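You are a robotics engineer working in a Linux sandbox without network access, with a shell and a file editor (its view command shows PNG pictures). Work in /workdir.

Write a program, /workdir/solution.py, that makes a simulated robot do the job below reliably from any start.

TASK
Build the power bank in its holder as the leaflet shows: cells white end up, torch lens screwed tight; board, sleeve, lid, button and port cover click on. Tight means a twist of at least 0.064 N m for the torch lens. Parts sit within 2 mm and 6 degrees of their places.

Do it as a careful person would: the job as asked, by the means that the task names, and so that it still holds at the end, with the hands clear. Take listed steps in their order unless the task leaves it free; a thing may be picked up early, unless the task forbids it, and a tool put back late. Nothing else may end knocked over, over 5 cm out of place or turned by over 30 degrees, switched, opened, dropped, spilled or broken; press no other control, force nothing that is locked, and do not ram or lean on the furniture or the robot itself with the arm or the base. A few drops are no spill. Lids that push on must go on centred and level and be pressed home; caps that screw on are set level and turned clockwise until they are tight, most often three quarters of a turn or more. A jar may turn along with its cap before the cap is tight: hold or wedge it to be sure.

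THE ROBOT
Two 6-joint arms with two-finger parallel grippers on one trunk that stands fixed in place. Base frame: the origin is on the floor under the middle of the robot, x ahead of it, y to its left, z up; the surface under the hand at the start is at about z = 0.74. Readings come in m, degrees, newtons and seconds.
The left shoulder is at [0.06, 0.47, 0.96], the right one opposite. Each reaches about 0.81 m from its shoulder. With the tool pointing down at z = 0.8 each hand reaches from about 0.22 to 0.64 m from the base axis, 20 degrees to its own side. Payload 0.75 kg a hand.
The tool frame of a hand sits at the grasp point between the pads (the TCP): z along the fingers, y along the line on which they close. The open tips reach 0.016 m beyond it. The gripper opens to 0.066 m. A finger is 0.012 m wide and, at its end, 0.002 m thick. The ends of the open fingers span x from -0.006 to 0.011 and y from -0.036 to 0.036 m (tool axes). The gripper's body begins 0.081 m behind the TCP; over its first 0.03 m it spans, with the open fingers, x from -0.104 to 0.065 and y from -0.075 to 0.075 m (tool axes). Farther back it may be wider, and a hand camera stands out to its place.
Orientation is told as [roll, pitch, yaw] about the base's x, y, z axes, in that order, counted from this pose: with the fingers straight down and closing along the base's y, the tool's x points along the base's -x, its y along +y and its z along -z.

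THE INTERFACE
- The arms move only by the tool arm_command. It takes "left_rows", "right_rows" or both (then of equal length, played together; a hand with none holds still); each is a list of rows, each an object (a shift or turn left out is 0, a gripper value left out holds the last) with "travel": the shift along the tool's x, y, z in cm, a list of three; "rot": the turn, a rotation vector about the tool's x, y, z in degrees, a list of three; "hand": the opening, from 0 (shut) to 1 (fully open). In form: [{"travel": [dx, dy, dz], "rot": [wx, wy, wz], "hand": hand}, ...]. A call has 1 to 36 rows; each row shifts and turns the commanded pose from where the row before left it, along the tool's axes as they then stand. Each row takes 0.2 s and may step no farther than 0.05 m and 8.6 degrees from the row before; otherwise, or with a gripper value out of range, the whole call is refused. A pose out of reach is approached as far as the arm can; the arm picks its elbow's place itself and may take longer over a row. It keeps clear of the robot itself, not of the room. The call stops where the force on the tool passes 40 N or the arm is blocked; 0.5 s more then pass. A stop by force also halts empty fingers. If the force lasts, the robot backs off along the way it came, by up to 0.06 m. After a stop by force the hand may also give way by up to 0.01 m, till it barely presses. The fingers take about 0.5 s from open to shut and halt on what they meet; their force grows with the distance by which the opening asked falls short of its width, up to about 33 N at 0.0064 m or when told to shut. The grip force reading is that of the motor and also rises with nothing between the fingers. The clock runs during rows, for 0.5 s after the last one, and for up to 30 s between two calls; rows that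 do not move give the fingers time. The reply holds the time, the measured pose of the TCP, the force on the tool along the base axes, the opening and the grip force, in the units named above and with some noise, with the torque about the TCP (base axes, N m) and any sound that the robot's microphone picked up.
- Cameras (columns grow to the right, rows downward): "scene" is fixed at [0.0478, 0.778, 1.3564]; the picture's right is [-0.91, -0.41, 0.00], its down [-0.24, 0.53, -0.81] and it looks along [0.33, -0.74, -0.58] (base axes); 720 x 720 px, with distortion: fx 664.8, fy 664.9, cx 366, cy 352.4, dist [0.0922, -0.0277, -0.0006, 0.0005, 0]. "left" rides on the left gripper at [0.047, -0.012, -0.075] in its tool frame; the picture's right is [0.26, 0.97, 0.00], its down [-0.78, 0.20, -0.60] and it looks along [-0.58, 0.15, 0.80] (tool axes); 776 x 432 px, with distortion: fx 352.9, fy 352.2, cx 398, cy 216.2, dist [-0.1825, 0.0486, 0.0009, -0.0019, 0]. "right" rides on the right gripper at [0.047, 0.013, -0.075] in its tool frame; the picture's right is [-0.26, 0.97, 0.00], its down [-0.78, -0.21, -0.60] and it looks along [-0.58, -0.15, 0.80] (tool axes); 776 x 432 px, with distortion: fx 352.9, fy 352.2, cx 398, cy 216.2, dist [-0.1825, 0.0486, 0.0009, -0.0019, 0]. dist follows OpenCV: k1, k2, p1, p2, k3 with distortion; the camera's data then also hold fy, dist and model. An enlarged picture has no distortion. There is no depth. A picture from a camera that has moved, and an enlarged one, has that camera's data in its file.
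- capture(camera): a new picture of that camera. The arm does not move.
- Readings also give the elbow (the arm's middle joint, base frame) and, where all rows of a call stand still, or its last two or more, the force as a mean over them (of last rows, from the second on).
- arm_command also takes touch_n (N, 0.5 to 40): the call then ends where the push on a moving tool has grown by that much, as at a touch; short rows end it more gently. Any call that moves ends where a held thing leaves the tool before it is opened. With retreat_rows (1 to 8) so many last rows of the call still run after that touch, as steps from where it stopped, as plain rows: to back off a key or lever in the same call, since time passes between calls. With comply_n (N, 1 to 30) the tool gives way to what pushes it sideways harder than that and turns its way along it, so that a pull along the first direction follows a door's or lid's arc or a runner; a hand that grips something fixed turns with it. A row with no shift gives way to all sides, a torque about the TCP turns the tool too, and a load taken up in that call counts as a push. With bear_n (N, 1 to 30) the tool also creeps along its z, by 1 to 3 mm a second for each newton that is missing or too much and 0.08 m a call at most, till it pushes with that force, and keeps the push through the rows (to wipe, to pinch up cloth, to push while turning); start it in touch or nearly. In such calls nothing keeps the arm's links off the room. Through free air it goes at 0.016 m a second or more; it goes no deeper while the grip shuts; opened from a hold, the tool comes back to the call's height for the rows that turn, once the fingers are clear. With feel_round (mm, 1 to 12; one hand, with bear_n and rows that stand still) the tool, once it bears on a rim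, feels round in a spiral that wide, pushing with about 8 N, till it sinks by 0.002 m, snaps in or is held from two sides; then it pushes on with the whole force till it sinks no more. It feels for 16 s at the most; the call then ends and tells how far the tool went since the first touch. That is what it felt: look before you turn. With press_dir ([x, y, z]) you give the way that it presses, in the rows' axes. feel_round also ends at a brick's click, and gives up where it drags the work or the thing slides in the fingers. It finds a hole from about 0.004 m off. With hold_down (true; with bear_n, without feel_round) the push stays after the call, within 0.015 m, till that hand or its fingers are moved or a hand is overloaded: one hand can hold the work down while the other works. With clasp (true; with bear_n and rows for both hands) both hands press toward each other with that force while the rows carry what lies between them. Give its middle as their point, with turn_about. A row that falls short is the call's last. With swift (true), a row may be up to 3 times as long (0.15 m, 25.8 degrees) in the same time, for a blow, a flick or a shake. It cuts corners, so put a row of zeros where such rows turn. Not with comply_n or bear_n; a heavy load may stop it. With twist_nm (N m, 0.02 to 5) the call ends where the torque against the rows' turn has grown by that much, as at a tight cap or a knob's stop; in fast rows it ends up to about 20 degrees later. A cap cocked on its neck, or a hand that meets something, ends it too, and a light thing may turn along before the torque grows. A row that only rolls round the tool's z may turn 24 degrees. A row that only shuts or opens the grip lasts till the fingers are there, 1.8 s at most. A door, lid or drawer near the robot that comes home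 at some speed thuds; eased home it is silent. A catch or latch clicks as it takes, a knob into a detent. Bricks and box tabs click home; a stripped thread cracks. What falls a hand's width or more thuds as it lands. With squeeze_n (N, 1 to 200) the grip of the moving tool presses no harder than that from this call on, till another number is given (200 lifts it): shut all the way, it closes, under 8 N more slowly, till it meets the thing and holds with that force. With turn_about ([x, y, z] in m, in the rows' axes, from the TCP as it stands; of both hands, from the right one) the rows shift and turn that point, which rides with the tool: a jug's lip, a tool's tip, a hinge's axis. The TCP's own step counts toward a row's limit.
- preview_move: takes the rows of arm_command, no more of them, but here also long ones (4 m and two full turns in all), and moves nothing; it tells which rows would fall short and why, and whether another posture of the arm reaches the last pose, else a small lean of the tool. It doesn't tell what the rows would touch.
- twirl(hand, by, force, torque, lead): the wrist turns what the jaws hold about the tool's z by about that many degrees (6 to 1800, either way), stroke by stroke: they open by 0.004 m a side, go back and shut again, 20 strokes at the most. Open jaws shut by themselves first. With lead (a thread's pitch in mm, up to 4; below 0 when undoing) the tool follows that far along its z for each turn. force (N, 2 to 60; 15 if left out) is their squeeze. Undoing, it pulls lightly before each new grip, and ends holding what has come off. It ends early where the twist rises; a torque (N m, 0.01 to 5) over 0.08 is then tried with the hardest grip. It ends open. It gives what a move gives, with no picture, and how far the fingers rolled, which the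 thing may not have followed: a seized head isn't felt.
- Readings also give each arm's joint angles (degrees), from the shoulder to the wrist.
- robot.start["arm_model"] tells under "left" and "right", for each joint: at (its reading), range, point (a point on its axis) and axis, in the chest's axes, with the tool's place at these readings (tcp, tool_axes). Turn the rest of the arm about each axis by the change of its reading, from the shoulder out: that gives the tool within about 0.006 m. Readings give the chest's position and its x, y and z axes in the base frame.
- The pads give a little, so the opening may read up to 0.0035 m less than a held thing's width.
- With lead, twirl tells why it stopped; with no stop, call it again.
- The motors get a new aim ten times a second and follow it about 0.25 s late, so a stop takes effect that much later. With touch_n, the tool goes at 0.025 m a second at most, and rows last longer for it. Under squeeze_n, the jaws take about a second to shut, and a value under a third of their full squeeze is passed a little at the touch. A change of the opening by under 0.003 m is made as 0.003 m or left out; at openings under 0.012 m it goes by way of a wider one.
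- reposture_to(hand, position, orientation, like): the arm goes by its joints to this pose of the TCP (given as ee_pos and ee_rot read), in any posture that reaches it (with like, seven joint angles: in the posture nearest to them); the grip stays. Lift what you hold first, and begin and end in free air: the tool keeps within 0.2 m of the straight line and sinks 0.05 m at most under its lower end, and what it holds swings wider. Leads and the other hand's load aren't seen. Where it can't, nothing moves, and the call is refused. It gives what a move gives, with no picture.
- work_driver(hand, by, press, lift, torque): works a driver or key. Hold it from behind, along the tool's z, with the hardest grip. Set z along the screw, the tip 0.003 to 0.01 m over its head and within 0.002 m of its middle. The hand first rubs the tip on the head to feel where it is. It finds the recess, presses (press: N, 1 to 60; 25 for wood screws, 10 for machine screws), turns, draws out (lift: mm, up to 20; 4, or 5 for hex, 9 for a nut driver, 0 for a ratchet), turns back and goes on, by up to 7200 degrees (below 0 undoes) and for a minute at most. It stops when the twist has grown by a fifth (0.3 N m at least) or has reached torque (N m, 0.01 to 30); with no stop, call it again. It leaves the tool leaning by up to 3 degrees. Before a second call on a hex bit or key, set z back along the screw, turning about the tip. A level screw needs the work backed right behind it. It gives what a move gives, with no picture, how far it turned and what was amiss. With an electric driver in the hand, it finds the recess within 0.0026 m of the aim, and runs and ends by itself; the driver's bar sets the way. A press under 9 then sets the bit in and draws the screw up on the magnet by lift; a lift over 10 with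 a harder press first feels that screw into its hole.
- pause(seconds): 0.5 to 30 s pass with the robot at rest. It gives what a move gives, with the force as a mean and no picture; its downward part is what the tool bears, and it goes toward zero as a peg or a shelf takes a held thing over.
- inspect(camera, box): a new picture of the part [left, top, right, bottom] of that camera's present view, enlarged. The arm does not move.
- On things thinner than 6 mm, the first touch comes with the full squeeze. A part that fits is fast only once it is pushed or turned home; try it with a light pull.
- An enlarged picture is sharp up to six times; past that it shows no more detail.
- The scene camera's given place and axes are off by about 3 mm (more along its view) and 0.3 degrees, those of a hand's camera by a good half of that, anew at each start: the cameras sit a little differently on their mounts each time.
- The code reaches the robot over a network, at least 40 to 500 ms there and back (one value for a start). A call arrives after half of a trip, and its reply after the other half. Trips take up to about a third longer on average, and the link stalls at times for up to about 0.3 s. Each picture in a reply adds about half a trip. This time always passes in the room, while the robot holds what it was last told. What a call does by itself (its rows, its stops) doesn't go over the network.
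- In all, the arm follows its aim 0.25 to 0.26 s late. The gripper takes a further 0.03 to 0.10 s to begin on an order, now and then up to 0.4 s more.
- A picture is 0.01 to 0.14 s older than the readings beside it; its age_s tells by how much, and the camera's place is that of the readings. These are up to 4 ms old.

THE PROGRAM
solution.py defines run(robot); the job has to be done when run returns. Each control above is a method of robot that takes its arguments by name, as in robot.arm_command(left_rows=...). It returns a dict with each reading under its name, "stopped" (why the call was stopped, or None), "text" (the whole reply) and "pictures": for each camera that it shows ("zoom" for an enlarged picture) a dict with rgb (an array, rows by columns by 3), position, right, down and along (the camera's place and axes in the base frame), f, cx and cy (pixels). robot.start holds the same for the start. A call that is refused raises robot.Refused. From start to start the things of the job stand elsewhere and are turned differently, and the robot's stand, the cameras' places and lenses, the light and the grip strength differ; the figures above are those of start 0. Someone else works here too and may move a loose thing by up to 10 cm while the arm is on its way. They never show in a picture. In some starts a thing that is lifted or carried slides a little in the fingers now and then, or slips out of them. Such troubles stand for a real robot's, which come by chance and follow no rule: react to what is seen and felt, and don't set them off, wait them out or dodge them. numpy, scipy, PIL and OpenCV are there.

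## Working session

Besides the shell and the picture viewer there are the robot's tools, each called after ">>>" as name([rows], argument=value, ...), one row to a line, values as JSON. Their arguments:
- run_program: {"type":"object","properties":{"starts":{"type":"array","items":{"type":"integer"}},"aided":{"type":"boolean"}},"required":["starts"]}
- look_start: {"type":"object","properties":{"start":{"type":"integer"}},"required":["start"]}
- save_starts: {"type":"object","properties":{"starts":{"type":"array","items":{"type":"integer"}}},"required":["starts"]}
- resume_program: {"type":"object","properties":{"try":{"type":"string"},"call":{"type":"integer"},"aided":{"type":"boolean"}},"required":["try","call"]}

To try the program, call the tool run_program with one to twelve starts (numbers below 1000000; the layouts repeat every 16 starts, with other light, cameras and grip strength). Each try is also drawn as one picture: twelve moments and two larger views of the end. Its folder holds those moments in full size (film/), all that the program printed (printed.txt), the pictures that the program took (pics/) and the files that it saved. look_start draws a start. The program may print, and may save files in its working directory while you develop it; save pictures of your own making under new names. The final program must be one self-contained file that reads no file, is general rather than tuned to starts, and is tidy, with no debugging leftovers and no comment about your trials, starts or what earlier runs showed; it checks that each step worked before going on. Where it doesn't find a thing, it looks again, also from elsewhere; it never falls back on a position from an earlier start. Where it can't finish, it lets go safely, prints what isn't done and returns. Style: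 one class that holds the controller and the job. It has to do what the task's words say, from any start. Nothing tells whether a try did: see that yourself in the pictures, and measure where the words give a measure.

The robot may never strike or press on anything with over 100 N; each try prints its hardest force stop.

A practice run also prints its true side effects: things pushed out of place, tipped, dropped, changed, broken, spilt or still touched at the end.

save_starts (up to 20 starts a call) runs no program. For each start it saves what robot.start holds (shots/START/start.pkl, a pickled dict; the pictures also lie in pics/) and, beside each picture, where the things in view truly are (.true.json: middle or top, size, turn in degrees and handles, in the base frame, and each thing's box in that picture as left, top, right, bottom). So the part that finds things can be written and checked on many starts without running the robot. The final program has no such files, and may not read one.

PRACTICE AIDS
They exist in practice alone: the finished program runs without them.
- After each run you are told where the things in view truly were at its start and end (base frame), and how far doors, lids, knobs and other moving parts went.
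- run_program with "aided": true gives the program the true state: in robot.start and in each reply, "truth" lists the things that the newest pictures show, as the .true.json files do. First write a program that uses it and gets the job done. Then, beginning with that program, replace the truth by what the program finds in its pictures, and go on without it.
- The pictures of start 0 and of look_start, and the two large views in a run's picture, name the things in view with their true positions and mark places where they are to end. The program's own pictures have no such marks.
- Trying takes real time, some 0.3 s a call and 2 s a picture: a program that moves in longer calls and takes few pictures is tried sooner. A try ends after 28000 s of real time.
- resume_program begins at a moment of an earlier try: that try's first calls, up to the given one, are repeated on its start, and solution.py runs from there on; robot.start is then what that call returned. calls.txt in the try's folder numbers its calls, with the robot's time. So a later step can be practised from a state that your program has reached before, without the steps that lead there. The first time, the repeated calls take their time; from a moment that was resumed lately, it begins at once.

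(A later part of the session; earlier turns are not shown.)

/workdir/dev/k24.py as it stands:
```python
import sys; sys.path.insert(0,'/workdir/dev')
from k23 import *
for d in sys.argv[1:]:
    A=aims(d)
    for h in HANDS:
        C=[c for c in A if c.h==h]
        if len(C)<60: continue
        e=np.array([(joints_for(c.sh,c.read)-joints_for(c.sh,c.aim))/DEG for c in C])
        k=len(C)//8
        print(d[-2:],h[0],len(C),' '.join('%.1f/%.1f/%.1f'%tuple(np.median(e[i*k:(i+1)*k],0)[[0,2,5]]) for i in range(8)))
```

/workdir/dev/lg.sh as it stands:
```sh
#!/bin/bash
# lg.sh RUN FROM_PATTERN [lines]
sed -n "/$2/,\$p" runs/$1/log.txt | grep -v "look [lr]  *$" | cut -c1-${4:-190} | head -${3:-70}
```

>>> run_program(starts=[80,81,82,83,84,85,86,87,88,89,90,91])

```text
start 80: the program ran to its end; ended at 809 s after 506 calls; force stops 0; side effects: none; picture: runs/031_start80/film.png
truly, at the start (base frame, m): blue contact plate middle [0.34, -0.058, 0.752], turned -89.0 degrees; deep cell frame middle [0.35, 0.19, 0.752], turned -177.0 degrees; round cell middle [0.535, 0.416, 0.776], turned -88.0 degrees; round cell middle [0.536, 0.38, 0.776], turned -88.0 degrees; round cell middle [0.537, 0.344, 0.776], turned -88.0 degrees; round cell middle [0.538, 0.308, 0.776], turned -88.0 degrees; round cell middle [0.55, 0.151, 0.772], turned 78.0 degrees; round cell middle [0.347, 0.423, 0.772], turned -90.0 degrees; round cell middle [0.356, 0.298, 0.772], turned 173.0 degrees; round cell middle [0.499, 0.343, 0.776], turned -88.0 degrees; round cell middle [0.5, 0.307, 0.776], turned -88.0 degrees; round cell middle [0.378, 0.129, 0.772], turned 15.0 degrees; shallow cell frame middle [0.323, -0.335, 0.746], turned -71.0 degrees; red contact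 plate middle [0.428, -0.056, 0.756], turned -89.0 degrees; charger board middle [0.516, -0.054, 0.754], turned -89.0 degrees; power bank sleeve middle [0.536, -0.285, 0.781], turned 13.0 degrees
truly, at the end (base frame, m): deep cell frame middle [0.477, 0.101, 0.762], turned 90.0 degrees; round cell middle [0.467, 0.101, 0.783], turned -82.0 degrees; round cell middle [0.219, 0.056, 0.055], turned 163.0 degrees; round cell middle [0.467, 0.08, 0.783], turned -93.0 degrees; round cell middle [0.488, 0.122, 0.783], turned -124.0 degrees; round cell middle [0.488, 0.059, 0.783], turned 73.0 degrees; round cell middle [0.466, 0.122, 0.783], turned -167.0 degrees; round cell middle [0.467, 0.059, 0.783], turned -154.0 degrees; round cell middle [0.488, 0.143, 0.783], turned 179.0 degrees; round cell middle [0.488, 0.101, 0.783], turned -125.0 degrees; round cell middle [0.488, 0.08, 0.783], turned -17.0 degrees; shallow cell frame middle [0.323, -0.335, 0.746], turned -71.0 degrees; red contact plate middle [0.428, -0.056, 0.756], turned -89.0 degrees; charger board middle [0.516, -0.054, 0.754], turned -89.0 degrees; power bank sleeve middle [0.536, -0.285, 0.781], turned 13.0 degrees; power bank lid middle [0.422, -0.218, 0.751], turned 78.0 degrees
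Trying again: the cell isn't where it should be.
Trying again: the cell isn't where it should be.
Trying again: the cell isn't where it should be.
Trying again: the cell isn't where it should be.
Trying again: the fingers missed the cell.
Trying again: no hand can bring the cell to its place.
Trying again: no hand can bring the cell to its place.
Trying again: no hand can bring the cell to its place.
Trying again: no hand can bring the cell to its place.
Trying again: no hand can bring the cell to its place.
Trying again: no hand can bring the cell to its place.
Trying again: no hand can bring the cell to its place.
Trying again: no hand can bring the cell to its place.
Giving up: the cell couldn't be fitted. Not fitted: cell, shallow, red, board, sleeve, lid, lens, cover, button.

start 81: the program ran to its end; ended at 1331 s after 807 calls; force stops 0; side effects: none; picture: runs/031_start81/film.png
truly, at the start (base frame, m): blue contact plate middle [0.401, -0.06, 0.752], turned -94.0 degrees; deep cell frame middle [0.407, 0.142, 0.752], turned -98.0 degrees; round cell middle [0.557, 0.377, 0.776], turned -90.0 degrees; round cell middle [0.557, 0.341, 0.776], turned -90.0 degrees; round cell middle [0.557, 0.305, 0.776], turned -90.0 degrees; round cell middle [0.557, 0.269, 0.776], turned -90.0 degrees; round cell middle [0.588, 0.192, 0.772], turned 165.0 degrees; round cell middle [0.419, 0.412, 0.772], turned 161.0 degrees; round cell middle [0.458, 0.241, 0.772], turned -157.0 degrees; round cell middle [0.519, 0.305, 0.776], turned -90.0 degrees; round cell middle [0.519, 0.269, 0.776], turned -90.0 degrees; round cell middle [0.519, 0.233, 0.776], turned -90.0 degrees; shallow cell frame middle [0.442, -0.353, 0.746], turned 15.0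 degrees; red contact plate middle [0.489, -0.066, 0.756], turned -94.0 degrees; charger board middle [0.709, -0.255, 0.747], turned 106.0 degrees; power bank sleeve middle [0.576, -0.25, 0.781], turned -75.0 degrees
truly, at the end (base frame, m): deep cell frame middle [0.527, 0.101, 0.762], turned 90.0 degrees; round cell middle [0.516, 0.122, 0.783], turned -160.0 degrees; round cell middle [0.516, 0.101, 0.783], turned -169.0 degrees; round cell middle [0.516, 0.08, 0.783], turned -96.0 degrees; round cell middle [0.538, 0.059, 0.783], turned 149.0 degrees; round cell middle [0.516, 0.143, 0.783], turned 105.0 degrees; round cell middle [0.516, 0.059, 0.783], turned -114.0 degrees; shallow cell frame middle [0.527, 0.101, 0.813], turned 90.0 degrees; red contact plate middle [0.526, 0.102, 0.821], turned -90.0 degrees; charger board middle [0.526, 0.102, 0.829], turned -90.0 degrees; power bank sleeve middle [0.402, -0.354, 0.766], turned 99.0 degrees; power bank lid middle [0.49, -0.225, 0.751], turned -90.0 degrees; power button middle [0.618, 0.432, 0.745], turned 153.0 degrees; port cover middle [0.383, 0.263, 0.744], turned -15.0 degrees; torch lens middle [0.354, 0.348, 0.746], turned -101.0 degrees; mended phone middle [0.429, -0.438, 0.748], turned -83.0 degrees
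Trying again: the cell left the fingers.
Trying again: the cell left the fingers.
Trying again: the fingers missed the shallow.
Trying again: the red left the fingers.
Trying again: the sleeve left the fingers.
Giving up: the sleeve is nowhere to be seen. Not fitted: sleeve, lid, lens, cover, button.

start 82: the program ran to its end; ended at 1873 s after 1169 calls; force stops 0; side effects: none; picture: runs/031_start82/film.png
truly, at the start (base frame, m): blue contact plate middle [0.3, -0.075, 0.752], turned -90.0 degrees; deep cell frame middle [0.345, 0.075, 0.752], turned -75.0 degrees; round cell middle [0.441, 0.39, 0.776], turned -87.0 degrees; round cell middle [0.443, 0.354, 0.776], turned -87.0 degrees; round cell middle [0.445, 0.318, 0.776], turned -87.0 degrees; round cell middle [0.447, 0.282, 0.776], turned -87.0 degrees; round cell middle [0.499, 0.211, 0.772], turned 57.0 degrees; round cell middle [0.278, 0.304, 0.772], turned 49.0 degrees; round cell middle [0.405, 0.352, 0.776], turned -87.0 degrees; round cell middle [0.407, 0.316, 0.776], turned -87.0 degrees; round cell middle [0.409, 0.28, 0.776], turned -87.0 degrees; round cell middle [0.359, 0.185, 0.772], turned -136.0 degrees; shallow cell frame middle [0.337, -0.236, 0.746], turned 96.0 degrees; red contact plate middle [0.388, -0.075, 0.756], turned -90.0 degrees; charger board middle [0.486, -0.133, 0.752], turned -62.0 degrees; power bank sleeve middle [0.552, -0.269, 0.781], turned -87.0 degrees
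truly, at the end (base frame, m): power bank sleeve middle [0.428, 0.1, 0.793], turned 90.0 degrees; power bank lid middle [0.428, 0.1, 0.839], turned -90.0 degrees; power button middle [0.428, 0.112, 0.844], turned 95.0 degrees; port cover middle [0.428, 0.065, 0.844], turned 91.0 degrees; torch lens middle [0.427, 0.138, 0.85], turned -105.0 degrees; mended phone middle [0.328, -0.435, 0.748], turned -86.0 degrees; cell rack middle [0.416, 0.32, 0.749], turned -88.0 degrees; return box left front ear middle [0.329, -0.525, 0.741], turned to -0.0 degrees (shut 90.0, open 0.0); travel charger middle [0.458, -0.435, 0.751], turned -98.0 degrees; return box left side middle [0.416, -0.525, 0.741], turned to 0.0 degrees (shut 90.0, open 0.0); display rest middle [0.388, 0.56, 0.745], turned -90.0 degrees; cracked display middle [0.443, 0.598, 0.753], turned -90.0 degrees; return box left back ear middle [0.501, -0.525, 0.741], turned to 0.0 degrees (shut 90.0, open 0.0); return box wall top middle [0.304, -0.66, 0.741], turned to -0.0 degrees (shut 90.0, open 0.0); return box front wall middle [0.331, -0.66, 0.741], turned to -0.0 degrees (shut 90.0, open 0.0); return box inner wall middle [0.278, -0.66, 0.741], turned to -0.0 degrees (shut 90.0, open 0.0)
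truly, parts that move: return box left front ear turns from 90 (shut) to 0 (open) degrees: -0 at the start, -0 to -0 on the way, -0 at the end; return box left side turns from 90 (shut) to 0 (open) degrees: 0 at the start, 0 to 0 on the way, 0 at the end; return box left back ear turns from 90 (shut) to 0 (open) degrees: 0 at the start, 0 to 0 on the way, 0 at the end; return box wall top turns from 90 (shut) to 0 (open) degrees: -0 at the start, -0 to -0 on the way, -0 at the end; return box front wall turns from 90 (shut) to 0 (open) degrees: -0 at the start, -0 to -0 on the way, -0 at the end; return box inner wall turns from 90 (shut) to 0 (open) degrees: -0 at the start, -0 to -0 on the way, -0 at the end
Trying again: the cell left the fingers.
Trying again: the cell left the fingers.
Trying again: the sleeve doesn't go on.
Trying again: the sleeve isn't where it should be.
Trying again: the sleeve doesn't go in.
The power bank is built.

start 83: the program ran to its end; ended at 1181 s after 728 calls; force stops 0; side effects: none; picture: runs/031_start83/film.png
truly, at the start (base frame, m): blue contact plate middle [0.335, -0.127, 0.752], turned -83.0 degrees; deep cell frame middle [0.363, 0.258, 0.752], turned -174.0 degrees; round cell middle [0.485, 0.394, 0.772], turned 17.0 degrees; round cell middle [0.507, 0.291, 0.776], turned -90.0 degrees; round cell middle [0.507, 0.255, 0.776], turned -90.0 degrees; round cell middle [0.507, 0.219, 0.776], turned -90.0 degrees; round cell middle [0.543, 0.14, 0.772], turned 117.0 degrees; round cell middle [0.469, 0.327, 0.776], turned -90.0 degrees; round cell middle [0.469, 0.291, 0.776], turned -90.0 degrees; round cell middle [0.469, 0.255, 0.776], turned -90.0 degrees; round cell middle [0.469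, 0.219, 0.776], turned -90.0 degrees; round cell middle [0.396, 0.066, 0.772], turned 110.0 degrees; shallow cell frame middle [0.348, -0.319, 0.746], turned 114.0 degrees; red contact plate middle [0.422, -0.116, 0.756], turned -83.0 degrees; charger board middle [0.486, -0.129, 0.752], turned 109.0 degrees; power bank sleeve middle [0.628, -0.261, 0.781], turned -90.0 degrees
truly, at the end (base frame, m): power bank sleeve middle [0.478, 0.05, 0.793], turned -90.0 degrees; power bank lid middle [0.478, 0.05, 0.839], turned -90.0 degrees; power button middle [0.478, 0.062, 0.844], turned -49.0 degrees; port cover middle [0.478, 0.015, 0.844], turned -91.0 degrees; torch lens middle [0.478, 0.088, 0.85], turned -102.0 degrees; mended phone middle [0.378, -0.485, 0.748], turned -86.0 degrees; display rest middle [0.438, 0.51, 0.745], turned -90.0 degrees; return box left front ear middle [0.379, -0.575, 0.741], turned to -0.0 degrees (shut 90.0, open 0.0); travel charger middle [0.508, -0.485, 0.751], turned -98.0 degrees; cell rack middle [0.477, 0.258, 0.749], turned -90.0 degrees; cracked display middle [0.493, 0.548, 0.753], turned -90.0 degrees; return box left side middle [0.466, -0.575, 0.741], turned to 0.0 degrees (shut 90.0, open 0.0); return box left back ear middle [0.551, -0.575, 0.741], turned to 0.0 degrees (shut 90.0, open 0.0); return box inner wall middle [0.328, -0.71, 0.741], turned to -0.0 degrees (shut 90.0, open 0.0); return box wall top middle [0.354, -0.71, 0.741], turned to -0.0 degrees (shut 90.0, open 0.0); return box front wall middle [0.381, -0.71, 0.741], turned to -0.0 degrees (shut 90.0, open 0.0)
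truly, parts that move: return box left front ear turns from 90 (shut) to 0 (open) degrees: -0 at the start, -0 to -0 on the way, -0 at the end; return box left side turns from 90 (shut) to 0 (open) degrees: 0 at the start, 0 to 0 on the way, 0 at the end; return box left back ear turns from 90 (shut) to 0 (open) degrees: 0 at the start, 0 to 0 on the way, 0 at the end; return box inner wall turns from 90 (shut) to 0 (open) degrees: -0 at the start, -0 to -0 on the way, -0 at the end; return box wall top turns from 90 (shut) to 0 (open) degrees: -0 at the start, -0 to -0 on the way, -0 at the end; return box front wall turns from 90 (shut) to 0 (open) degrees: -0 at the start, -0 to -0 on the way, -0 at the end
The power bank is built.

start 84: the program ran to its end; ended at 1550 s after 914 calls; force stops 0; side effects: none; picture: runs/031_start84/film.png
truly, at the start (base frame, m): blue contact plate middle [0.377, -0.16, 0.752], turned -89.0 degrees; deep cell frame middle [0.424, -0.013, 0.752], turned 133.0 degrees; round cell middle [0.579, 0.263, 0.776], turned -91.0 degrees; round cell middle [0.579, 0.227, 0.776], turned -91.0 degrees; round cell middle [0.578, 0.191, 0.776], turned -91.0 degrees; round cell middle [0.578, 0.155, 0.776], turned -91.0 degrees; round cell middle [0.599, 0.055, 0.772], turned -38.0 degrees; round cell middle [0.393, 0.201, 0.772], turned -138.0 degrees; round cell middle [0.363, 0.247, 0.772], turned -24.0 degrees; round cell middle [0.54, 0.191, 0.776], turned -91.0 degrees; round cell middle [0.54, 0.155, 0.776], turned -91.0 degrees; round cell middle [0.469, 0.124, 0.772], turned 18.0 degrees; shallow cell frame middle [0.408, -0.366, 0.746], turned 68.0 degrees; red contact plate middle [0.465, -0.159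, 0.756], turned -89.0 degrees; charger board middle [0.711, -0.322, 0.747], turned 72.0 degrees; power bank sleeve middle [0.574, -0.345, 0.781], turned -95.0 degrees
truly, at the end (base frame, m): power bank sleeve middle [0.528, 0.0, 0.793], turned -90.0 degrees; power bank lid middle [0.528, 0.0, 0.839], turned -90.0 degrees; power button middle [0.528, 0.012, 0.844], turned 33.0 degrees; port cover middle [0.528, -0.035, 0.844], turned 90.0 degrees; torch lens middle [0.528, 0.038, 0.85], turned 66.0 degrees; mended phone middle [0.428, -0.535, 0.748], turned -86.0 degrees; display rest middle [0.488, 0.46, 0.745], turned -90.0 degrees; cracked display middle [0.543, 0.498, 0.753], turned -90.0 degrees; return box left front ear middle [0.429, -0.625, 0.741], turned to -0.0 degrees (shut 90.0, open 0.0); keypad middle [0.493, 0.62, 0.771], turned -90.0 degrees; travel charger middle [0.558, -0.535, 0.751], turned -98.0 degrees; front cover middle [0.518, 0.62, 0.768], turned -90.0 degrees; return box left side middle [0.516, -0.625, 0.741], turned to 0.0 degrees (shut 90.0, open 0.0); plate rest middle [0.465, -0.159, 0.745], turned -89.0 degrees; cell rack middle [0.553, 0.194, 0.749], turned -91.0 degrees; return box inner wall middle [0.378, -0.76, 0.741], turned to -0.0 degrees (shut 90.0, open 0.0)
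truly, parts that move: return box left front ear turns from 90 (shut) to 0 (open) degrees: -0 at the start, -0 to -0 on the way, -0 at the end; return box left side turns from 90 (shut) to 0 (open) degrees: 0 at the start, 0 to 0 on the way, 0 at the end; return box inner wall turns from 90 (shut) to 0 (open) degrees: -0 at the start, -0 to -0 on the way, -0 at the end
The power bank is built.

start 85: the program ran to its end; ended at 1306 s after 799 calls; force stops 0; side effects: none; picture: runs/031_start85/film.png
truly, at the start (base frame, m): blue contact plate middle [0.38, -0.025, 0.752], turned -93.0 degrees; deep cell frame middle [0.435, 0.125, 0.752], turned -90.0 degrees; round cell middle [0.56, 0.421, 0.776], turned -88.0 degrees; round cell middle [0.561, 0.385, 0.776], turned -88.0 degrees; round cell middle [0.562, 0.349, 0.776], turned -88.0 degrees; round cell middle [0.611, 0.321, 0.772], turned -161.0 degrees; round cell middle [0.601, 0.208, 0.772], turned -85.0 degrees; round cell middle [0.464, 0.314, 0.772], turned -121.0 degrees; round cell middle [0.36, 0.28, 0.772], turned -112.0 degrees; round cell middle [0.524, 0.348, 0.776], turned -88.0 degrees; round cell middle [0.525, 0.312, 0.776], turned -88.0 degrees; round cell middle [0.442, 0.229, 0.772], turned 80.0 degrees; shallow cell frame middle [0.408, -0.186, 0.746], turned -120.0 degrees; red contact plate middle [0.468, -0.03, 0.756], turned -93.0 degrees; charger board middle [0.59, 0.11, 0.747], turned 84.0 degrees; power bank sleeve middle [0.679, -0.2, 0.781], turned -161.0 degrees
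truly, at the end (base frame, m): power bank sleeve middle [0.528, 0.15, 0.793], turned -90.0 degrees; power bank lid middle [0.528, 0.15, 0.839], turned -90.0 degrees; power button middle [0.528, 0.162, 0.844], turned 144.0 degrees; port cover middle [0.528, 0.115, 0.844], turned 89.0 degrees; torch lens middle [0.528, 0.188, 0.85], turned -106.0 degrees; mended phone middle [0.428, -0.385, 0.748], turned -86.0 degrees; return box left front ear middle [0.429, -0.475, 0.741], turned to -0.0 degrees (shut 90.0, open 0.0); return box inner wall middle [0.378, -0.61, 0.741], turned to -0.0 degrees (shut 90.0, open 0.0); return box left side middle [0.516, -0.475, 0.741], turned to 0.0 degrees (shut 90.0, open 0.0); cell rack middle [0.537, 0.349, 0.749], turned -88.0 degrees; return box wall top middle [0.404, -0.61, 0.741], turned to -0.0 degrees (shut 90.0, open 0.0); return box front wall middle [0.431, -0.61, 0.741], turned to -0.0 degrees (shut 90.0, open 0.0); travel charger middle [0.558, -0.385, 0.751], turned -98.0 degrees; display rest middle [0.488, 0.61, 0.745], turned -90.0 degrees; return box middle [0.516, -0.61, 0.741], turned -90.0 degrees; return box left back ear middle [0.601, -0.475, 0.741], turned to 0.0 degrees (shut 90.0, open 0.0)
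truly, parts that move: return box left front ear turns from 90 (shut) to 0 (open) degrees: -0 at the start, -0 to -0 on the way, -0 at the end; return box inner wall turns from 90 (shut) to 0 (open) degrees: -0 at the start, -0 to -0 on the way, -0 at the end; return box left side turns from 90 (shut) to 0 (open) degrees: 0 at the start, 0 to 0 on the way, 0 at the end; return box wall top turns from 90 (shut) to 0 (open) degrees: -0 at the start, -0 to -0 on the way, -0 at the end; return box front wall turns from 90 (shut) to 0 (open) degrees: -0 at the start, -0 to -0 on the way, -0 at the end; return box left back ear turns from 90 (shut) to 0 (open) degrees: 0 at the start, 0 to 0 on the way, 0 at the end
Trying again: the shallow isn't where it should be.
The power bank is built.

start 86: the program ran to its end; ended at 1313 s after 807 calls; force stops 0; side effects: none; picture: runs/031_start86/film.png
truly, at the start (base frame, m): blue contact plate middle [0.358, -0.076, 0.752], turned -86.0 degrees; deep cell frame middle [0.37, 0.14, 0.752], turned 28.0 degrees; round cell middle [0.5, 0.37, 0.776], turned -93.0 degrees; round cell middle [0.498, 0.334, 0.776], turned -93.0 degrees; round cell middle [0.496, 0.298, 0.776], turned -93.0 degrees; round cell middle [0.558, 0.23, 0.772], turned -78.0 degrees; round cell middle [0.546, 0.173, 0.772], turned 139.0 degrees; round cell middle [0.485, 0.427, 0.772], turned -19.0 degrees; round cell middle [0.321, 0.256, 0.772], turned 12.0 degrees; round cell middle [0.458, 0.301, 0.776], turned -93.0 degrees; round cell middle [0.456, 0.265, 0.776], turned -93.0 degrees; round cell middle [0.345, 0.061, 0.772], turned -179.0 degrees; shallow cell frame middle [0.372, -0.229, 0.746], turned 18.0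 degrees; red contact plate middle [0.445, -0.07, 0.756], turned -86.0 degrees; charger board middle [0.533, -0.064, 0.754], turned -86.0 degrees; power bank sleeve middle [0.622, -0.255, 0.781], turned 105.0 degrees
truly, at the end (base frame, m): power bank sleeve middle [0.478, 0.1, 0.793], turned 90.0 degrees; power bank lid middle [0.478, 0.1, 0.839], turned -90.0 degrees; power button middle [0.478, 0.112, 0.844], turned 118.0 degrees; port cover middle [0.478, 0.065, 0.844], turned 90.0 degrees; torch lens middle [0.478, 0.138, 0.85], turned -103.0 degrees; mended phone middle [0.378, -0.435, 0.748], turned -86.0 degrees; return box left front ear middle [0.379, -0.525, 0.741], turned to -0.0 degrees (shut 90.0, open 0.0); travel charger middle [0.508, -0.435, 0.751], turned -98.0 degrees; cell rack middle [0.467, 0.302, 0.749], turned -94.0 degrees; return box left side middle [0.466, -0.525, 0.741], turned to 0.0 degrees (shut 90.0, open 0.0); display rest middle [0.438, 0.56, 0.745], turned -90.0 degrees; return box inner wall middle [0.328, -0.66, 0.741], turned to -0.0 degrees (shut 90.0, open 0.0); return box wall top middle [0.354, -0.66, 0.741], turned to -0.0 degrees (shut 90.0, open 0.0); return box left back ear middle [0.551, -0.525, 0.741], turned to 0.0 degrees (shut 90.0, open 0.0); return box front wall middle [0.381, -0.66, 0.741], turned to -0.0 degrees (shut 90.0, open 0.0); return box middle [0.466, -0.66, 0.741], turned -90.0 degrees
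truly, parts that move: return box left front ear turns from 90 (shut) to 0 (open) degrees: -0 at the start, -0 to -0 on the way, -0 at the end; return box left side turns from 90 (shut) to 0 (open) degrees: 0 at the start, 0 to 0 on the way, 0 at the end; return box inner wall turns from 90 (shut) to 0 (open) degrees: -0 at the start, -0 to -0 on the way, -0 at the end; return box wall top turns from 90 (shut) to 0 (open) degrees: -0 at the start, -0 to -0 on the way, -0 at the end; return box left back ear turns from 90 (shut) to 0 (open) degrees: 0 at the start, 0 to 0 on the way, 0 at the end; return box front wall turns from 90 (shut) to 0 (open) degrees: -0 at the start, -0 to -0 on the way, -0 at the end
Trying again: no hand can bring the blue to its place.
The power bank is built.

start 87: the program ran to its end; ended at 2302 s after 1415 calls; force stops 0; side effects: pb sleeve is still touched; picture: runs/031_start87/film.png
truly, at the start (base frame, m): blue contact plate middle [0.456, -0.14, 0.752], turned -90.0 degrees; deep cell frame middle [0.469, 0.1, 0.752], turned -29.0 degrees; round cell middle [0.607, 0.327, 0.776], turned -90.0 degrees; round cell middle [0.607, 0.291, 0.776], turned -90.0 degrees; round cell middle [0.607, 0.255, 0.776], turned -90.0 degrees; round cell middle [0.607, 0.219, 0.776], turned -90.0 degrees; round cell middle [0.659, 0.185, 0.772], turned -157.0 degrees; round cell middle [0.493, 0.254, 0.772], turned -18.0 degrees; round cell middle [0.569, 0.291, 0.776], turned -90.0 degrees; round cell middle [0.569, 0.255, 0.776], turned -90.0 degrees; round cell middle [0.569, 0.219, 0.776], turned -90.0 degrees; round cell middle [0.569, 0.183, 0.776], turned -90.0 degrees; shallow cell frame middle [0.452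, -0.376, 0.746], turned 133.0 degrees; red contact plate middle [0.544, -0.14, 0.756], turned -90.0 degrees; charger board middle [0.632, -0.14, 0.754], turned -90.0 degrees; power bank sleeve middle [0.579, -0.298, 0.781], turned 176.0 degrees
truly, at the end (base frame, m): deep cell frame middle [0.579, 0.049, 0.762], turned -90.0 degrees; shallow cell frame middle [0.581, 0.049, 0.814], turned -89.0 degrees; red contact plate middle [0.582, 0.049, 0.822], turned -89.0 degrees; charger board middle [0.582, 0.049, 0.829], turned -89.0 degrees; power bank sleeve middle [0.583, 0.05, 0.815], turned -89.0 degrees; power bank lid middle [0.436, -0.26, 0.751], turned 10.0 degrees; power button middle [0.522, -0.017, 0.745], turned -10.0 degrees; port cover middle [0.472, 0.178, 0.744], turned -110.0 degrees; torch lens middle [0.443, 0.341, 0.746], turned -84.0 degrees; power bank base middle [0.578, 0.05, 0.752], turned -90.0 degrees; cell rack middle [0.579, 0.259, 0.749], turned -91.0 degrees; power bank leaflet middle [0.787, 0.05, 0.873], turned -90.0 degrees; plate rest middle [0.544, -0.14, 0.745], turned -90.0 degrees; mended phone middle [0.478, -0.485, 0.748], turned -86.0 degrees; return box left front ear middle [0.479, -0.575, 0.741], turned to -0.0 degrees (shut 90.0, open 0.0); travel charger middle [0.608, -0.485, 0.751], turned -98.0 degrees
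truly, parts that move: return box left front ear turns from 90 (shut) to 0 (open) degrees: -0 at the start, -0 to -0 on the way, -0 at the end
Trying again: the cell left the fingers.
Trying again: the cell doesn't go in.
While putting it aside: the cell isn't where it should be.
Trying again: the sleeve doesn't go in.
Trying again: the sleeve doesn't go in.
Trying again: the sleeve doesn't go in.
Trying again: the sleeve doesn't go on.
Trying again: the sleeve doesn't go in.
FAILED at 1415 2300s

start 88: the program ran to its end; ended at 1641 s after 1001 calls; force stops 0; side effects: none; picture: runs/031_start88/film.png
truly, at the start (base frame, m): blue contact plate middle [0.34, -0.206, 0.752], turned -90.0 degrees; deep cell frame middle [0.386, -0.053, 0.752], turned -120.0 degrees; round cell middle [0.572, 0.223, 0.772], turned -5.0 degrees; round cell middle [0.471, 0.164, 0.776], turned -89.0 degrees; round cell middle [0.472, 0.128, 0.776], turned -89.0 degrees; round cell middle [0.472, 0.092, 0.776], turned -89.0 degrees; round cell middle [0.547, 0.092, 0.772], turned 13.0 degrees; round cell middle [0.304, 0.239, 0.772], turned 127.0 degrees; round cell middle [0.404, 0.164, 0.772], turned -21.0 degrees; round cell middle [0.434, 0.127, 0.776], turned -89.0 degrees; round cell middle [0.434, 0.091, 0.776], turned -89.0 degrees; round cell middle [0.435, 0.055, 0.776], turned -89.0 degrees; shallow cell frame middle [0.329, -0.371, 0.746], turned 61.0 degrees; red contact plate middle [0.428, -0.207, 0.756], turned -90.0 degrees; charger board middle [0.516, -0.207, 0.754], turned -90.0 degrees; power bank sleeve middle [0.619, -0.44, 0.781], turned 61.0 degrees
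truly, at the end (base frame, m): power bank sleeve middle [0.478, -0.05, 0.793], turned 90.0 degrees; power bank lid middle [0.478, -0.05, 0.839], turned -90.0 degrees; power button middle [0.478, -0.038, 0.844], turned -66.0 degrees; port cover middle [0.478, -0.085, 0.844], turned 90.0 degrees; torch lens middle [0.478, -0.012, 0.85], turned 140.0 degrees; display rest middle [0.438, 0.41, 0.745], turned -90.0 degrees; cracked display middle [0.493, 0.448, 0.753], turned -90.0 degrees; mended phone middle [0.378, -0.585, 0.748], turned -86.0 degrees; plate rest middle [0.428, -0.207, 0.745], turned -90.0 degrees; travel charger middle [0.508, -0.585, 0.751], turned -98.0 degrees; return box left front ear middle [0.379, -0.675, 0.741], turned to -0.0 degrees (shut 90.0, open 0.0); return box left side middle [0.466, -0.675, 0.741], turned to 0.0 degrees (shut 90.0, open 0.0); cell rack middle [0.448, 0.127, 0.749], turned -90.0 degrees; button phone leaflet middle [0.687, 0.57, 0.873], turned -90.0 degrees; return box left back ear middle [0.551, -0.675, 0.741], turned to 0.0 degrees (shut 90.0, open 0.0)
truly, parts that move: return box left front ear turns from 90 (shut) to 0 (open) degrees: -0 at the start, -0 to -0 on the way, -0 at the end; return box left side turns from 90 (shut) to 0 (open) degrees: 0 at the start, 0 to 0 on the way, 0 at the end; return box left back ear turns from 90 (shut) to 0 (open) degrees: 0 at the start, 0 to 0 on the way, 0 at the end
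Trying again: the deep doesn't go in.
Trying again: the cell doesn't go in.
Trying again: the sleeve left the fingers.
The power bank is built.

start 89: the program ran to its end; ended at 861 s after 512 calls; force stops 0; side effects: pb cell on the floor; picture: runs/031_start89/film.png
truly, at the start (base frame, m): blue contact plate middle [0.35, -0.075, 0.752], turned -90.0 degrees; deep cell frame middle [0.299, 0.122, 0.752], turned -91.0 degrees; round cell middle [0.502, 0.377, 0.776], turned -91.0 degrees; round cell middle [0.501, 0.341, 0.776], turned -91.0 degrees; round cell middle [0.5, 0.305, 0.776], turned -91.0 degrees; round cell middle [0.55, 0.268, 0.772], turned 168.0 degrees; round cell middle [0.557, 0.089, 0.772], turned 131.0 degrees; round cell middle [0.327, 0.446, 0.772], turned -178.0 degrees; round cell middle [0.384, 0.224, 0.772], turned -102.0 degrees; round cell middle [0.462, 0.306, 0.776], turned -91.0 degrees; round cell middle [0.462, 0.27, 0.776], turned -91.0 degrees; round cell middle [0.375, 0.103, 0.772], turned -36.0 degrees; shallow cell frame middle [0.42, -0.243, 0.746], turned 161.0 degrees; red contact plate middle [0.438, -0.075, 0.756], turned -90.0 degrees; charger board middle [0.556, -0.192, 0.747], turned 20.0 degrees; power bank sleeve middle [0.64, -0.272, 0.781], turned -178.0 degrees
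truly, at the end (base frame, m): blue contact plate middle [0.478, 0.1, 0.75], turned -90.0 degrees; deep cell frame middle [0.478, 0.101, 0.762], turned -90.0 degrees; round cell middle [0.302, 0.003, 0.749], turned -100.0 degrees; round cell middle [0.468, 0.08, 0.783], turned -40.0 degrees; round cell middle [0.489, 0.143, 0.783], turned 122.0 degrees; round cell middle [0.489, 0.058, 0.783], turned 125.0 degrees; round cell middle [0.468, 0.1, 0.783], turned 169.0 degrees; round cell middle [0.489, 0.101, 0.783], turned -168.0 degrees; round cell middle [0.467, 0.059, 0.783], turned -79.0 degrees; round cell middle [0.489, 0.122, 0.783], turned -125.0 degrees; round cell middle [0.489, 0.08, 0.783], turned -74.0 degrees; shallow cell frame middle [0.42, -0.243, 0.746], turned 161.0 degrees; red contact plate middle [0.438, -0.075, 0.756], turned -90.0 degrees; charger board middle [0.556, -0.192, 0.747], turned 20.0 degrees; power bank sleeve middle [0.64, -0.272, 0.781], turned -178.0 degrees; power bank lid middle [0.405, -0.353, 0.751], turned 170.0 degrees
Trying again: the cell isn't where it should be.
Trying again: the cell isn't where it should be.
Trying again: no hand can bring the cell to its place.
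Trying again: the cell isn't where it should be.
Trying again: the fingers missed the cell.
Trying again: the fingers missed the cell.
Trying again: the cell isn't where it should be.
Trying again: the fingers missed the cell.
Trying again: the fingers missed the cell.
Trying again: the fingers missed the cell.
Giving up: the cell couldn't be fitted. Not fitted: cell, cell, shallow, red, board, sleeve, lid, lens, cover, button.

start 90: the program ran to its end; ended at 2171 s after 1198 calls; force stops 0; side effects: none; picture: runs/031_start90/film.png
truly, at the start (base frame, m): blue contact plate middle [0.455, -0.047, 0.752], turned -89.0 degrees; deep cell frame middle [0.473, 0.113, 0.752], turned -102.0 degrees; round cell middle [0.647, 0.409, 0.776], turned -107.0 degrees; round cell middle [0.636, 0.374, 0.776], turned -107.0 degrees; round cell middle [0.626, 0.34, 0.776], turned -107.0 degrees; round cell middle [0.615, 0.305, 0.776], turned -107.0 degrees; round cell middle [0.632, 0.205, 0.772], turned -122.0 degrees; round cell middle [0.505, 0.386, 0.772], turned 137.0 degrees; round cell middle [0.482, 0.241, 0.772], turned 146.0 degrees; round cell middle [0.589, 0.351, 0.776], turned -107.0 degrees; round cell middle [0.579, 0.317, 0.776], turned -107.0 degrees; round cell middle [0.463, 0.198, 0.772], turned -92.0 degrees; shallow cell frame middle [0.457, -0.241, 0.746], turned 160.0 degrees; red contact plate middle [0.543, -0.046, 0.756], turned -89.0 degrees; charger board middle [0.631, -0.045, 0.754], turned -89.0 degrees; power bank sleeve middle [0.666, -0.252, 0.781], turned 15.0 degrees
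truly, at the end (base frame, m): power bank sleeve middle [0.578, 0.1, 0.793], turned -90.0 degrees; power bank lid middle [0.578, 0.1, 0.839], turned -90.0 degrees; power button middle [0.578, 0.112, 0.844], turned -129.0 degrees; port cover middle [0.577, 0.065, 0.844], turned -90.0 degrees; torch lens middle [0.578, 0.138, 0.85], turned -113.0 degrees; mended phone middle [0.478, -0.435, 0.748], turned -86.0 degrees; return box left front ear middle [0.479, -0.525, 0.741], turned to -0.0 degrees (shut 90.0, open 0.0); display rest middle [0.538, 0.56, 0.745], turned -90.0 degrees; return box inner wall middle [0.428, -0.66, 0.741], turned to -0.0 degrees (shut 90.0, open 0.0); return box left side middle [0.566, -0.525, 0.741], turned to 0.0 degrees (shut 90.0, open 0.0); cell rack middle [0.597, 0.347, 0.749], turned -108.0 degrees; return box wall top middle [0.454, -0.66, 0.741], turned to -0.0 degrees (shut 90.0, open 0.0); travel charger middle [0.608, -0.435, 0.751], turned -98.0 degrees; return box front wall middle [0.481, -0.66, 0.741], turned to -0.0 degrees (shut 90.0, open 0.0); cracked display middle [0.593, 0.598, 0.753], turned -90.0 degrees; return box middle [0.566, -0.66, 0.741], turned -90.0 degrees
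truly, parts that move: return box left front ear turns from 90 (shut) to 0 (open) degrees: -0 at the start, -0 to -0 on the way, -0 at the end; return box inner wall turns from 90 (shut) to 0 (open) degrees: -0 at the start, -0 to -0 on the way, -0 at the end; return box left side turns from 90 (shut) to 0 (open) degrees: 0 at the start, 0 to 0 on the way, 0 at the end; return box wall top turns from 90 (shut) to 0 (open) degrees: -0 at the start, -0 to -0 on the way, -0 at the end; return box front wall turns from 90 (shut) to 0 (open) degrees: -0 at the start, -0 to -0 on the way, -0 at the end
Trying again: the button doesn't go on.
The power bank is built.

start 91: the program ran to its end; ended at 1625 s after 985 calls; force stops 0; side effects: none; picture: runs/031_start91/film.png
truly, at the start (base frame, m): blue contact plate middle [0.45, -0.025, 0.752], turned -90.0 degrees; deep cell frame middle [0.489, 0.168, 0.752], turned 115.0 degrees; round cell middle [0.645, 0.394, 0.776], turned -104.0 degrees; round cell middle [0.637, 0.359, 0.776], turned -104.0 degrees; round cell middle [0.628, 0.324, 0.776], turned -104.0 degrees; round cell middle [0.619, 0.289, 0.776], turned -104.0 degrees; round cell middle [0.61, 0.254, 0.776], turned -104.0 degrees; round cell middle [0.499, 0.491, 0.772], turned -122.0 degrees; round cell middle [0.458, 0.315, 0.772], turned -57.0 degrees; round cell middle [0.591, 0.334, 0.776], turned -104.0 degrees; round cell middle [0.582, 0.299, 0.776], turned -104.0 degrees; round cell middle [0.573, 0.264, 0.776], turned -104.0 degrees; shallow cell frame middle [0.452, -0.274, 0.746], turned -62.0 degrees; red contact plate middle [0.538, -0.025, 0.756], turned -90.0 degrees; charger board middle [0.44, -0.149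, 0.747], turned -60.0 degrees; power bank sleeve middle [0.719, -0.163, 0.781], turned -177.0 degrees
truly, at the end (base frame, m): power bank sleeve middle [0.578, 0.15, 0.793], turned 90.0 degrees; power bank lid middle [0.578, 0.15, 0.839], turned -90.0 degrees; power button middle [0.578, 0.163, 0.846], turned 16.0 degrees; port cover middle [0.577, 0.115, 0.844], turned 89.0 degrees; torch lens middle [0.578, 0.188, 0.85], turned -97.0 degrees; mended phone middle [0.478, -0.385, 0.748], turned -86.0 degrees; return box left front ear middle [0.479, -0.475, 0.741], turned to -0.0 degrees (shut 90.0, open 0.0); return box inner wall middle [0.428, -0.61, 0.741], turned to -0.0 degrees (shut 90.0, open 0.0); return box wall top middle [0.454, -0.61, 0.741], turned to -0.0 degrees (shut 90.0, open 0.0); return box left side middle [0.566, -0.475, 0.741], turned to 0.0 degrees (shut 90.0, open 0.0); return box front wall middle [0.481, -0.61, 0.741], turned to -0.0 degrees (shut 90.0, open 0.0); cell rack middle [0.599, 0.332, 0.749], turned -106.0 degrees; travel charger middle [0.608, -0.385, 0.751], turned -98.0 degrees; display rest middle [0.538, 0.61, 0.745], turned -90.0 degrees; return box middle [0.566, -0.61, 0.741], turned -90.0 degrees; return box left back ear middle [0.651, -0.475, 0.741], turned to 0.0 degrees (shut 90.0, open 0.0)
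truly, parts that move: return box left front ear turns from 90 (shut) to 0 (open) degrees: -0 at the start, -0 to -0 on the way, -0 at the end; return box inner wall turns from 90 (shut) to 0 (open) degrees: -0 at the start, -0 to -0 on the way, -0 at the end; return box wall top turns from 90 (shut) to 0 (open) degrees: -0 at the start, -0 to -0 on the way, -0 at the end; return box left side turns from 90 (shut) to 0 (open) degrees: 0 at the start, 0 to 0 on the way, 0 at the end; return box front wall turns from 90 (shut) to 0 (open) degrees: -0 at the start, -0 to -0 on the way, -0 at the end; return box left back ear turns from 90 (shut) to 0 (open) degrees: 0 at the start, 0 to 0 on the way, 0 at the end
The power bank is built.
```

```bash
cd /workdir; python3 dev/k24.py runs/031_* | tail -14; dev/lg.sh 031_start80 "PLAN|REL|SEC|PRINT|ROUND|FOUND|AUDIT|SURVEY|ends" 80 200
```

```text
84 r 234 0.0/0.5/0.1 0.0/0.3/0.2 0.0/0.3/0.0 0.0/0.4/-0.1 0.0/0.4/-0.0 -0.0/0.3/-0.1 -0.1/0.4/-0.0 0.1/0.5/0.2
85 l 420 -0.0/0.3/-0.0 -0.0/0.3/-0.1 -0.0/0.2/-0.0 -0.0/0.3/-0.0 -0.0/0.3/-0.0 -0.0/0.3/-0.1 -0.0/0.5/0.0 0.0/0.4/-0.1
85 r 62 0.0/0.7/-0.2 -0.1/0.2/-0.0 -0.1/0.8/-0.1 0.1/0.3/-0.0 -0.0/0.4/0.1 -0.1/0.5/-0.2 0.1/0.1/0.1 0.1/0.4/-0.1
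86 l 404 -0.0/0.7/-0.0 0.0/0.2/-0.0 -0.0/0.3/-0.1 0.0/0.2/0.0 -0.0/0.3/0.0 -0.0/0.2/0.1 0.0/0.4/0.0 0.0/0.3/0.0
86 r 96 0.1/0.5/-0.1 0.0/0.4/-0.0 -0.0/0.2/0.0 0.0/0.9/-0.3 0.0/0.4/0.1 0.1/0.0/0.3 0.1/-0.4/0.0 -0.0/0.1/0.0
87 l 799 -0.1/0.2/-0.1 0.0/0.3/0.0 0.0/-0.3/-0.1 0.0/0.3/-0.0 -0.4/0.6/-0.1 -0.3/0.4/-0.1 -0.2/0.4/0.0 -0.6/0.5/-0.1
87 r 115 0.1/0.5/0.1 0.1/0.0/0.3 0.0/0.2/-0.0 0.0/0.5/0.2 0.0/0.4/-0.0 0.0/0.2/0.0 0.0/0.3/0.1 0.0/0.2/0.3
88 l 226 0.0/0.6/-0.0 0.0/0.4/-0.1 -0.1/0.4/-0.1 0.0/0.7/0.2 -0.0/0.4/0.0 0.0/0.3/0.1 -0.0/0.2/-0.1 -0.0/0.8/0.1
88 r 408 -0.1/0.3/-0.0 0.0/0.3/0.0 -0.1/0.4/0.0 -0.0/0.2/0.0 -0.1/0.3/0.0 0.0/0.1/0.0 0.0/0.6/0.0 0.0/0.5/-0.0
89 l 264 -0.0/0.3/0.1 -0.0/0.2/-0.1 0.0/0.3/-0.0 0.0/0.2/-0.0 -0.0/0.4/-0.1 0.0/0.2/0.1 0.0/0.5/-0.0 -0.0/0.4/0.0
90 l 717 -0.0/0.4/-0.0 -0.0/0.3/-0.1 0.0/0.4/0.1 -0.1/0.4/-0.2 0.0/0.5/0.0 0.1/0.0/-0.0 0.0/0.2/0.1 -0.1/0.2/0.1
90 r 86 0.1/0.8/-0.0 -0.2/0.4/0.1 -0.1/0.5/0.0 -0.0/0.5/-0.0 -0.0/0.4/0.2 0.1/0.2/0.2 0.1/0.4/-0.1 -0.1/0.2/-0.1
91 l 575 -0.0/0.5/-0.0 -0.0/0.4/-0.1 -0.0/0.3/-0.1 0.0/0.3/0.0 0.0/0.5/-0.0 0.0/0.7/-0.0 0.1/0.2/-0.0 0.1/0.2/-0.0
91 r 76 0.0/0.7/-0.2 0.0/-0.0/-0.2 0.0/0.2/0.1 -0.0/0.4/-0.0 0.1/0.5/-0.1 -0.0/0.9/0.5 0.0/0.5/-0.0 0.0/0.5/-0.2
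```

```bash
cd /workdir && dev/lg.sh 031_start89 "PLAN|REL|SEC|PRINT|ROUND|FOUND|AUDIT|SURVEY|ends|thud" 80 200
```

```text
(no output)
```

```bash
cd /workdir && cat dev/lg.sh; ls runs/031_start80 | head -30; grep -E "PLAN|REL|SEC|PRINT|ROUND|FOUND|AUDIT|SURVEY|ends|thud" runs/031_start80/log.txt | cut -c1-200 | head -80
```

```text
#!/bin/bash
# lg.sh RUN FROM_PATTERN [lines]
sed -n "/$2/,\$p" runs/$1/log.txt | grep -v "look [lr]  *$" | cut -c1-${4:-190} | head -${3:-70}
calls.txt
ck_blue.pkl
ck_cell.pkl
ck_deep.pkl
ck_end.pkl
ck_none301.pkl
ck_none397.pkl
ck_none419.pkl
ck_none432.pkl
ck_none444.pkl
ck_none456.pkl
ck_none468.pkl
ck_none480.pkl
ck_none492.pkl
ck_none504.pkl
ck_round287.pkl
ck_round325.pkl
ck_round343.pkl
ck_round362.pkl
ck_round385.pkl
ck_round420.pkl
ck_round432.pkl
ck_round444.pkl
ck_round456.pkl
ck_round468.pkl
ck_round480.pkl
ck_round492.pkl
film
film.png
log.txt
50 48s SURVEY deep[349 189] blue[338 -60] red[426 -58] holder[476  98] shallow[ 320 -337] rack[518 342] sleeve[ 534 -288] lid[ 420 -220] board[514 -56] cell[355 297] cell[377 128] cell[346 422] cell[5
50 48s PLAN blue [338.5 -59.6 750.6 0.0 -0.1 91.2] left direct cost 1.7 lean -8 at [-15.0 0.0 0.1] cpu 1.6
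57 96s PLAN blue [338.8 -59.2 750.5 0.0 -0.1 91.2] left direct cost 1.7 lean -8 at [-15.0 0.0 0.1] cpu 1.6
83 131s REL blue [-0.6 0.0 -1.2 -0.0 -0.5 -0.1] 
83 131s PLAN deep [349.1 189.3 739.3 -0.1 -0.1 2.5] left direct cost 0.8 lean 0 at [0.0 0.0 18.0] cpu 1.3
88 139s PLAN deep [349.2 189.2 739.2 -0.1 -0.1 2.5] left direct cost 0.8 lean 0 at [0.0 0.0 18.0] cpu 1.3
111 174s REL deep [-0.5 0.1 -0.2 0.1 0.2 -0.0] 
111 174s PLAN cell [548.9 149.6 739.4 -0.1 -0.1 -10.5] left direct cost 0.6 lean -8 at [0.0 0.0 59.0] cpu 0.4
114 178s PLAN cell [548.9 149.6 739.4 -0.1 -0.1 -10.3] left direct cost 0.6 lean -8 at [0.0 0.0 59.0] cpu 0.4
135 201s REL cell [-0.3 -0.6 -0.1 -0.3 0.1 -0.1] 
135 201s PLAN cell [377.6 128.1 739.3 0.0 -0.2 2.4] left direct cost 0.5 lean -8 at [0.0 0.0 59.0] cpu 0.8
157 230s REL cell [-1.4 -0.6 0.4 -0.2 0.6 -0.0] 
157 230s PLAN cell [499.5 305.4 743.2 -0.3 -0.1 -7.2] left direct cost 0.6 lean 0 at [0.0 0.0 59.0] cpu 0.6
178 257s REL cell [-0.6 -0.5 -1.4 0.0 0.4 -0.0] 
178 257s PLAN cell [538.1 306.5 743.1 -0.2 -0.5 6.4] left direct cost 0.3 lean 0 at [0.0 0.0 59.0] cpu 0.6
199 283s REL cell [-0.9 -0.1 -1.1 0.1 0.3 0.0] 
199 283s PLAN cell [496.3 342.0 744.2 -0.1 1.1 1.3] left direct cost 0.2 lean 0 at [0.0 0.0 59.0] cpu 0.6
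221 314s REL cell [-0.8 -0.5 -0.7 -0.1 0.5 -0.0] 
221 314s PLAN cell [355.2 296.9 739.2 0.1 -0.2 -1.3] left direct cost 0.6 lean -8 at [0.0 0.0 59.0] cpu 0.6
242 346s REL cell [-0.0 -0.8 0.5 -0.2 -0.2 0.0] 
242 346s PLAN cell [533.4 343.1 742.4 0.3 1.0 3.0] left direct cost 1.0 lean 0 at [0.0 0.0 59.0] cpu 0.5
263 378s REL cell [-0.6 -0.8 1.2 -0.1 -0.0 0.0] 
263 378s PLAN cell [534.2 378.3 743.3 -0.7 -0.8 -13.0] left direct cost 0.9 lean 0 at [0.0 0.0 59.0] cpu 0.5
   ! 283 ['heard: thud']
PRINT Trying again: the cell isn't where it should be.
287 412s ROUND cell [465.4 99.5 753.1 0.0 0.0 -90.2]
301 438s FOUND [471.3 99.7 756.7 0.0 2.6 -90.2] cpu 2
301 438s PLAN cell [471.3 99.7 756.7 0.0 2.6 -90.2] NONE cpu 1.2
301 438s PLAN cell [529.6 414.7 743.7 -0.3 0.3 6.8] left direct cost 2.4 lean 8 at [0.0 0.0 59.0] cpu 0.5
PRINT Trying again: the cell isn't where it should be.
325 470s ROUND cell [464.8 98.8 752.9 0.0 0.0 -90.2]
338 494s FOUND [465.5 98.6 750.1 -0.5 -0.3 -90.2] cpu 1
338 494s PLAN cell [465.2 99.8 766.1 0.1 0.4 -89.3] left direct cost 1.5 lean -16 at [0.0 0.0 58.8] cpu 0.5
PRINT Trying again: the cell isn't where it should be.
343 502s ROUND cell [465.3 99.3 752.8 0.0 0.0 -90.2]
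356 525s FOUND [466.7 99.7 763.2 0.9 2.0 -89.3] cpu 1
356 525s PLAN cell [466.7 99.7 763.2 0.9 2.0 -89.3] left direct cost 1.6 lean -8 at [0.0 0.0 59.0] cpu 0.5
PRINT Trying again: the cell isn't where it should be.
362 536s ROUND cell [465.6 119.8 752.8 0.0 0.0 -90.2]
374 556s FOUND [466.9 125.7 764.6 -1.8 2.3 -89.7] cpu 1
374 556s PLAN cell [466.9 125.7 764.6 -1.8 2.3 -89.7] left direct cost 1.5 lean 8 at [0.0 0.0 59.0] cpu 0.6
PRINT Trying again: the fingers missed the cell.
385 575s ROUND cell [465.4 118.3 752.7 0.0 0.0 -90.3]
397 595s FOUND [465.4 110.9 756.8 2.6 -0.2 -90.4] cpu 2
397 595s PLAN cell [465.4 110.9 756.8 2.6 -0.2 -90.4] NONE cpu 1.1
397 595s PLAN cell [345.4 421.4 739.6 -0.0 -0.1 0.9] left direct cost 2.9 lean 0 at [0.0 0.0 59.0] cpu 0.4
419 630s REL cell [-1.0 -0.8 0.8 -0.1 0.3 0.0] 
419 630s PLAN cell [465.0 112.2 758.2 2.1 -0.2 -90.7] NONE cpu 1.2
PRINT Trying again: no hand can bring the cell to its place.
420 633s ROUND cell [465.3 140.6 753.5 0.0 0.0 -90.1]
432 654s FOUND [474.0 135.2 757.0 -1.8 2.5 -90.1] cpu 1
432 654s PLAN cell [474.0 135.2 757.0 -1.8 2.5 -90.1] NONE cpu 1.1
PRINT Trying again: no hand can bring the cell to its place.
432 654s ROUND cell [463.9 141.6 752.8 0.0 0.0 -90.0]
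444 679s FOUND [472.5 136.0 756.8 -1.8 2.5 -90.0] cpu 1
444 679s PLAN cell [472.5 136.0 756.8 -1.8 2.5 -90.0] NONE cpu 1.2
PRINT Trying again: no hand can bring the cell to its place.
444 679s ROUND cell [462.6 142.5 752.7 0.0 0.0 -90.0]
456 703s FOUND [471.6 137.0 756.6 -1.6 2.6 -90.0] cpu 1
456 703s PLAN cell [471.6 137.0 756.6 -1.6 2.6 -90.0] NONE cpu 1.1
PRINT Trying again: no hand can bring the cell to its place.
456 703s ROUND cell [461.5 143.2 752.7 0.0 0.0 -89.9]
468 728s FOUND [470.5 137.7 756.8 -1.7 2.7 -89.9] cpu 1
468 728s PLAN cell [470.5 137.7 756.8 -1.7 2.7 -89.9] NONE cpu 1.2
PRINT Trying again: no hand can bring the cell to its place.
468 728s ROUND cell [460.4 143.8 752.7 0.0 0.0 -89.9]
480 752s FOUND [469.3 138.0 756.8 -1.8 2.5 -89.9] cpu 1
480 752s PLAN cell [469.3 138.0 756.8 -1.8 2.5 -89.9] NONE cpu 1.1
PRINT Trying again: no hand can bring the cell to its place.
480 752s ROUND cell [459.4 144.4 752.7 0.0 0.0 -89.8]
492 776s FOUND [468.4 138.8 756.9 -1.8 2.9 -89.8] cpu 1
492 776s PLAN cell [468.4 138.8 756.9 -1.8 2.9 -89.8] NONE cpu 1.1
PRINT Trying again: no hand can bring the cell to its place.
492 776s ROUND cell [458.4 144.9 752.7 0.0 0.0 -89.8]
504 801s FOUND [467.4 139.7 756.9 -1.4 2.9 -89.8] cpu 1
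504 801s PLAN cell [467.4 139.7 756.9 -1.4 2.9 -89.8] NONE cpu 1.2
PRINT Trying again: no hand can bring the cell to its place.
PRINT Giving up: the cell couldn't be fitted. Not fitted: cell, shallow, red, board, sleeve, lid, lens, cover, button.
```

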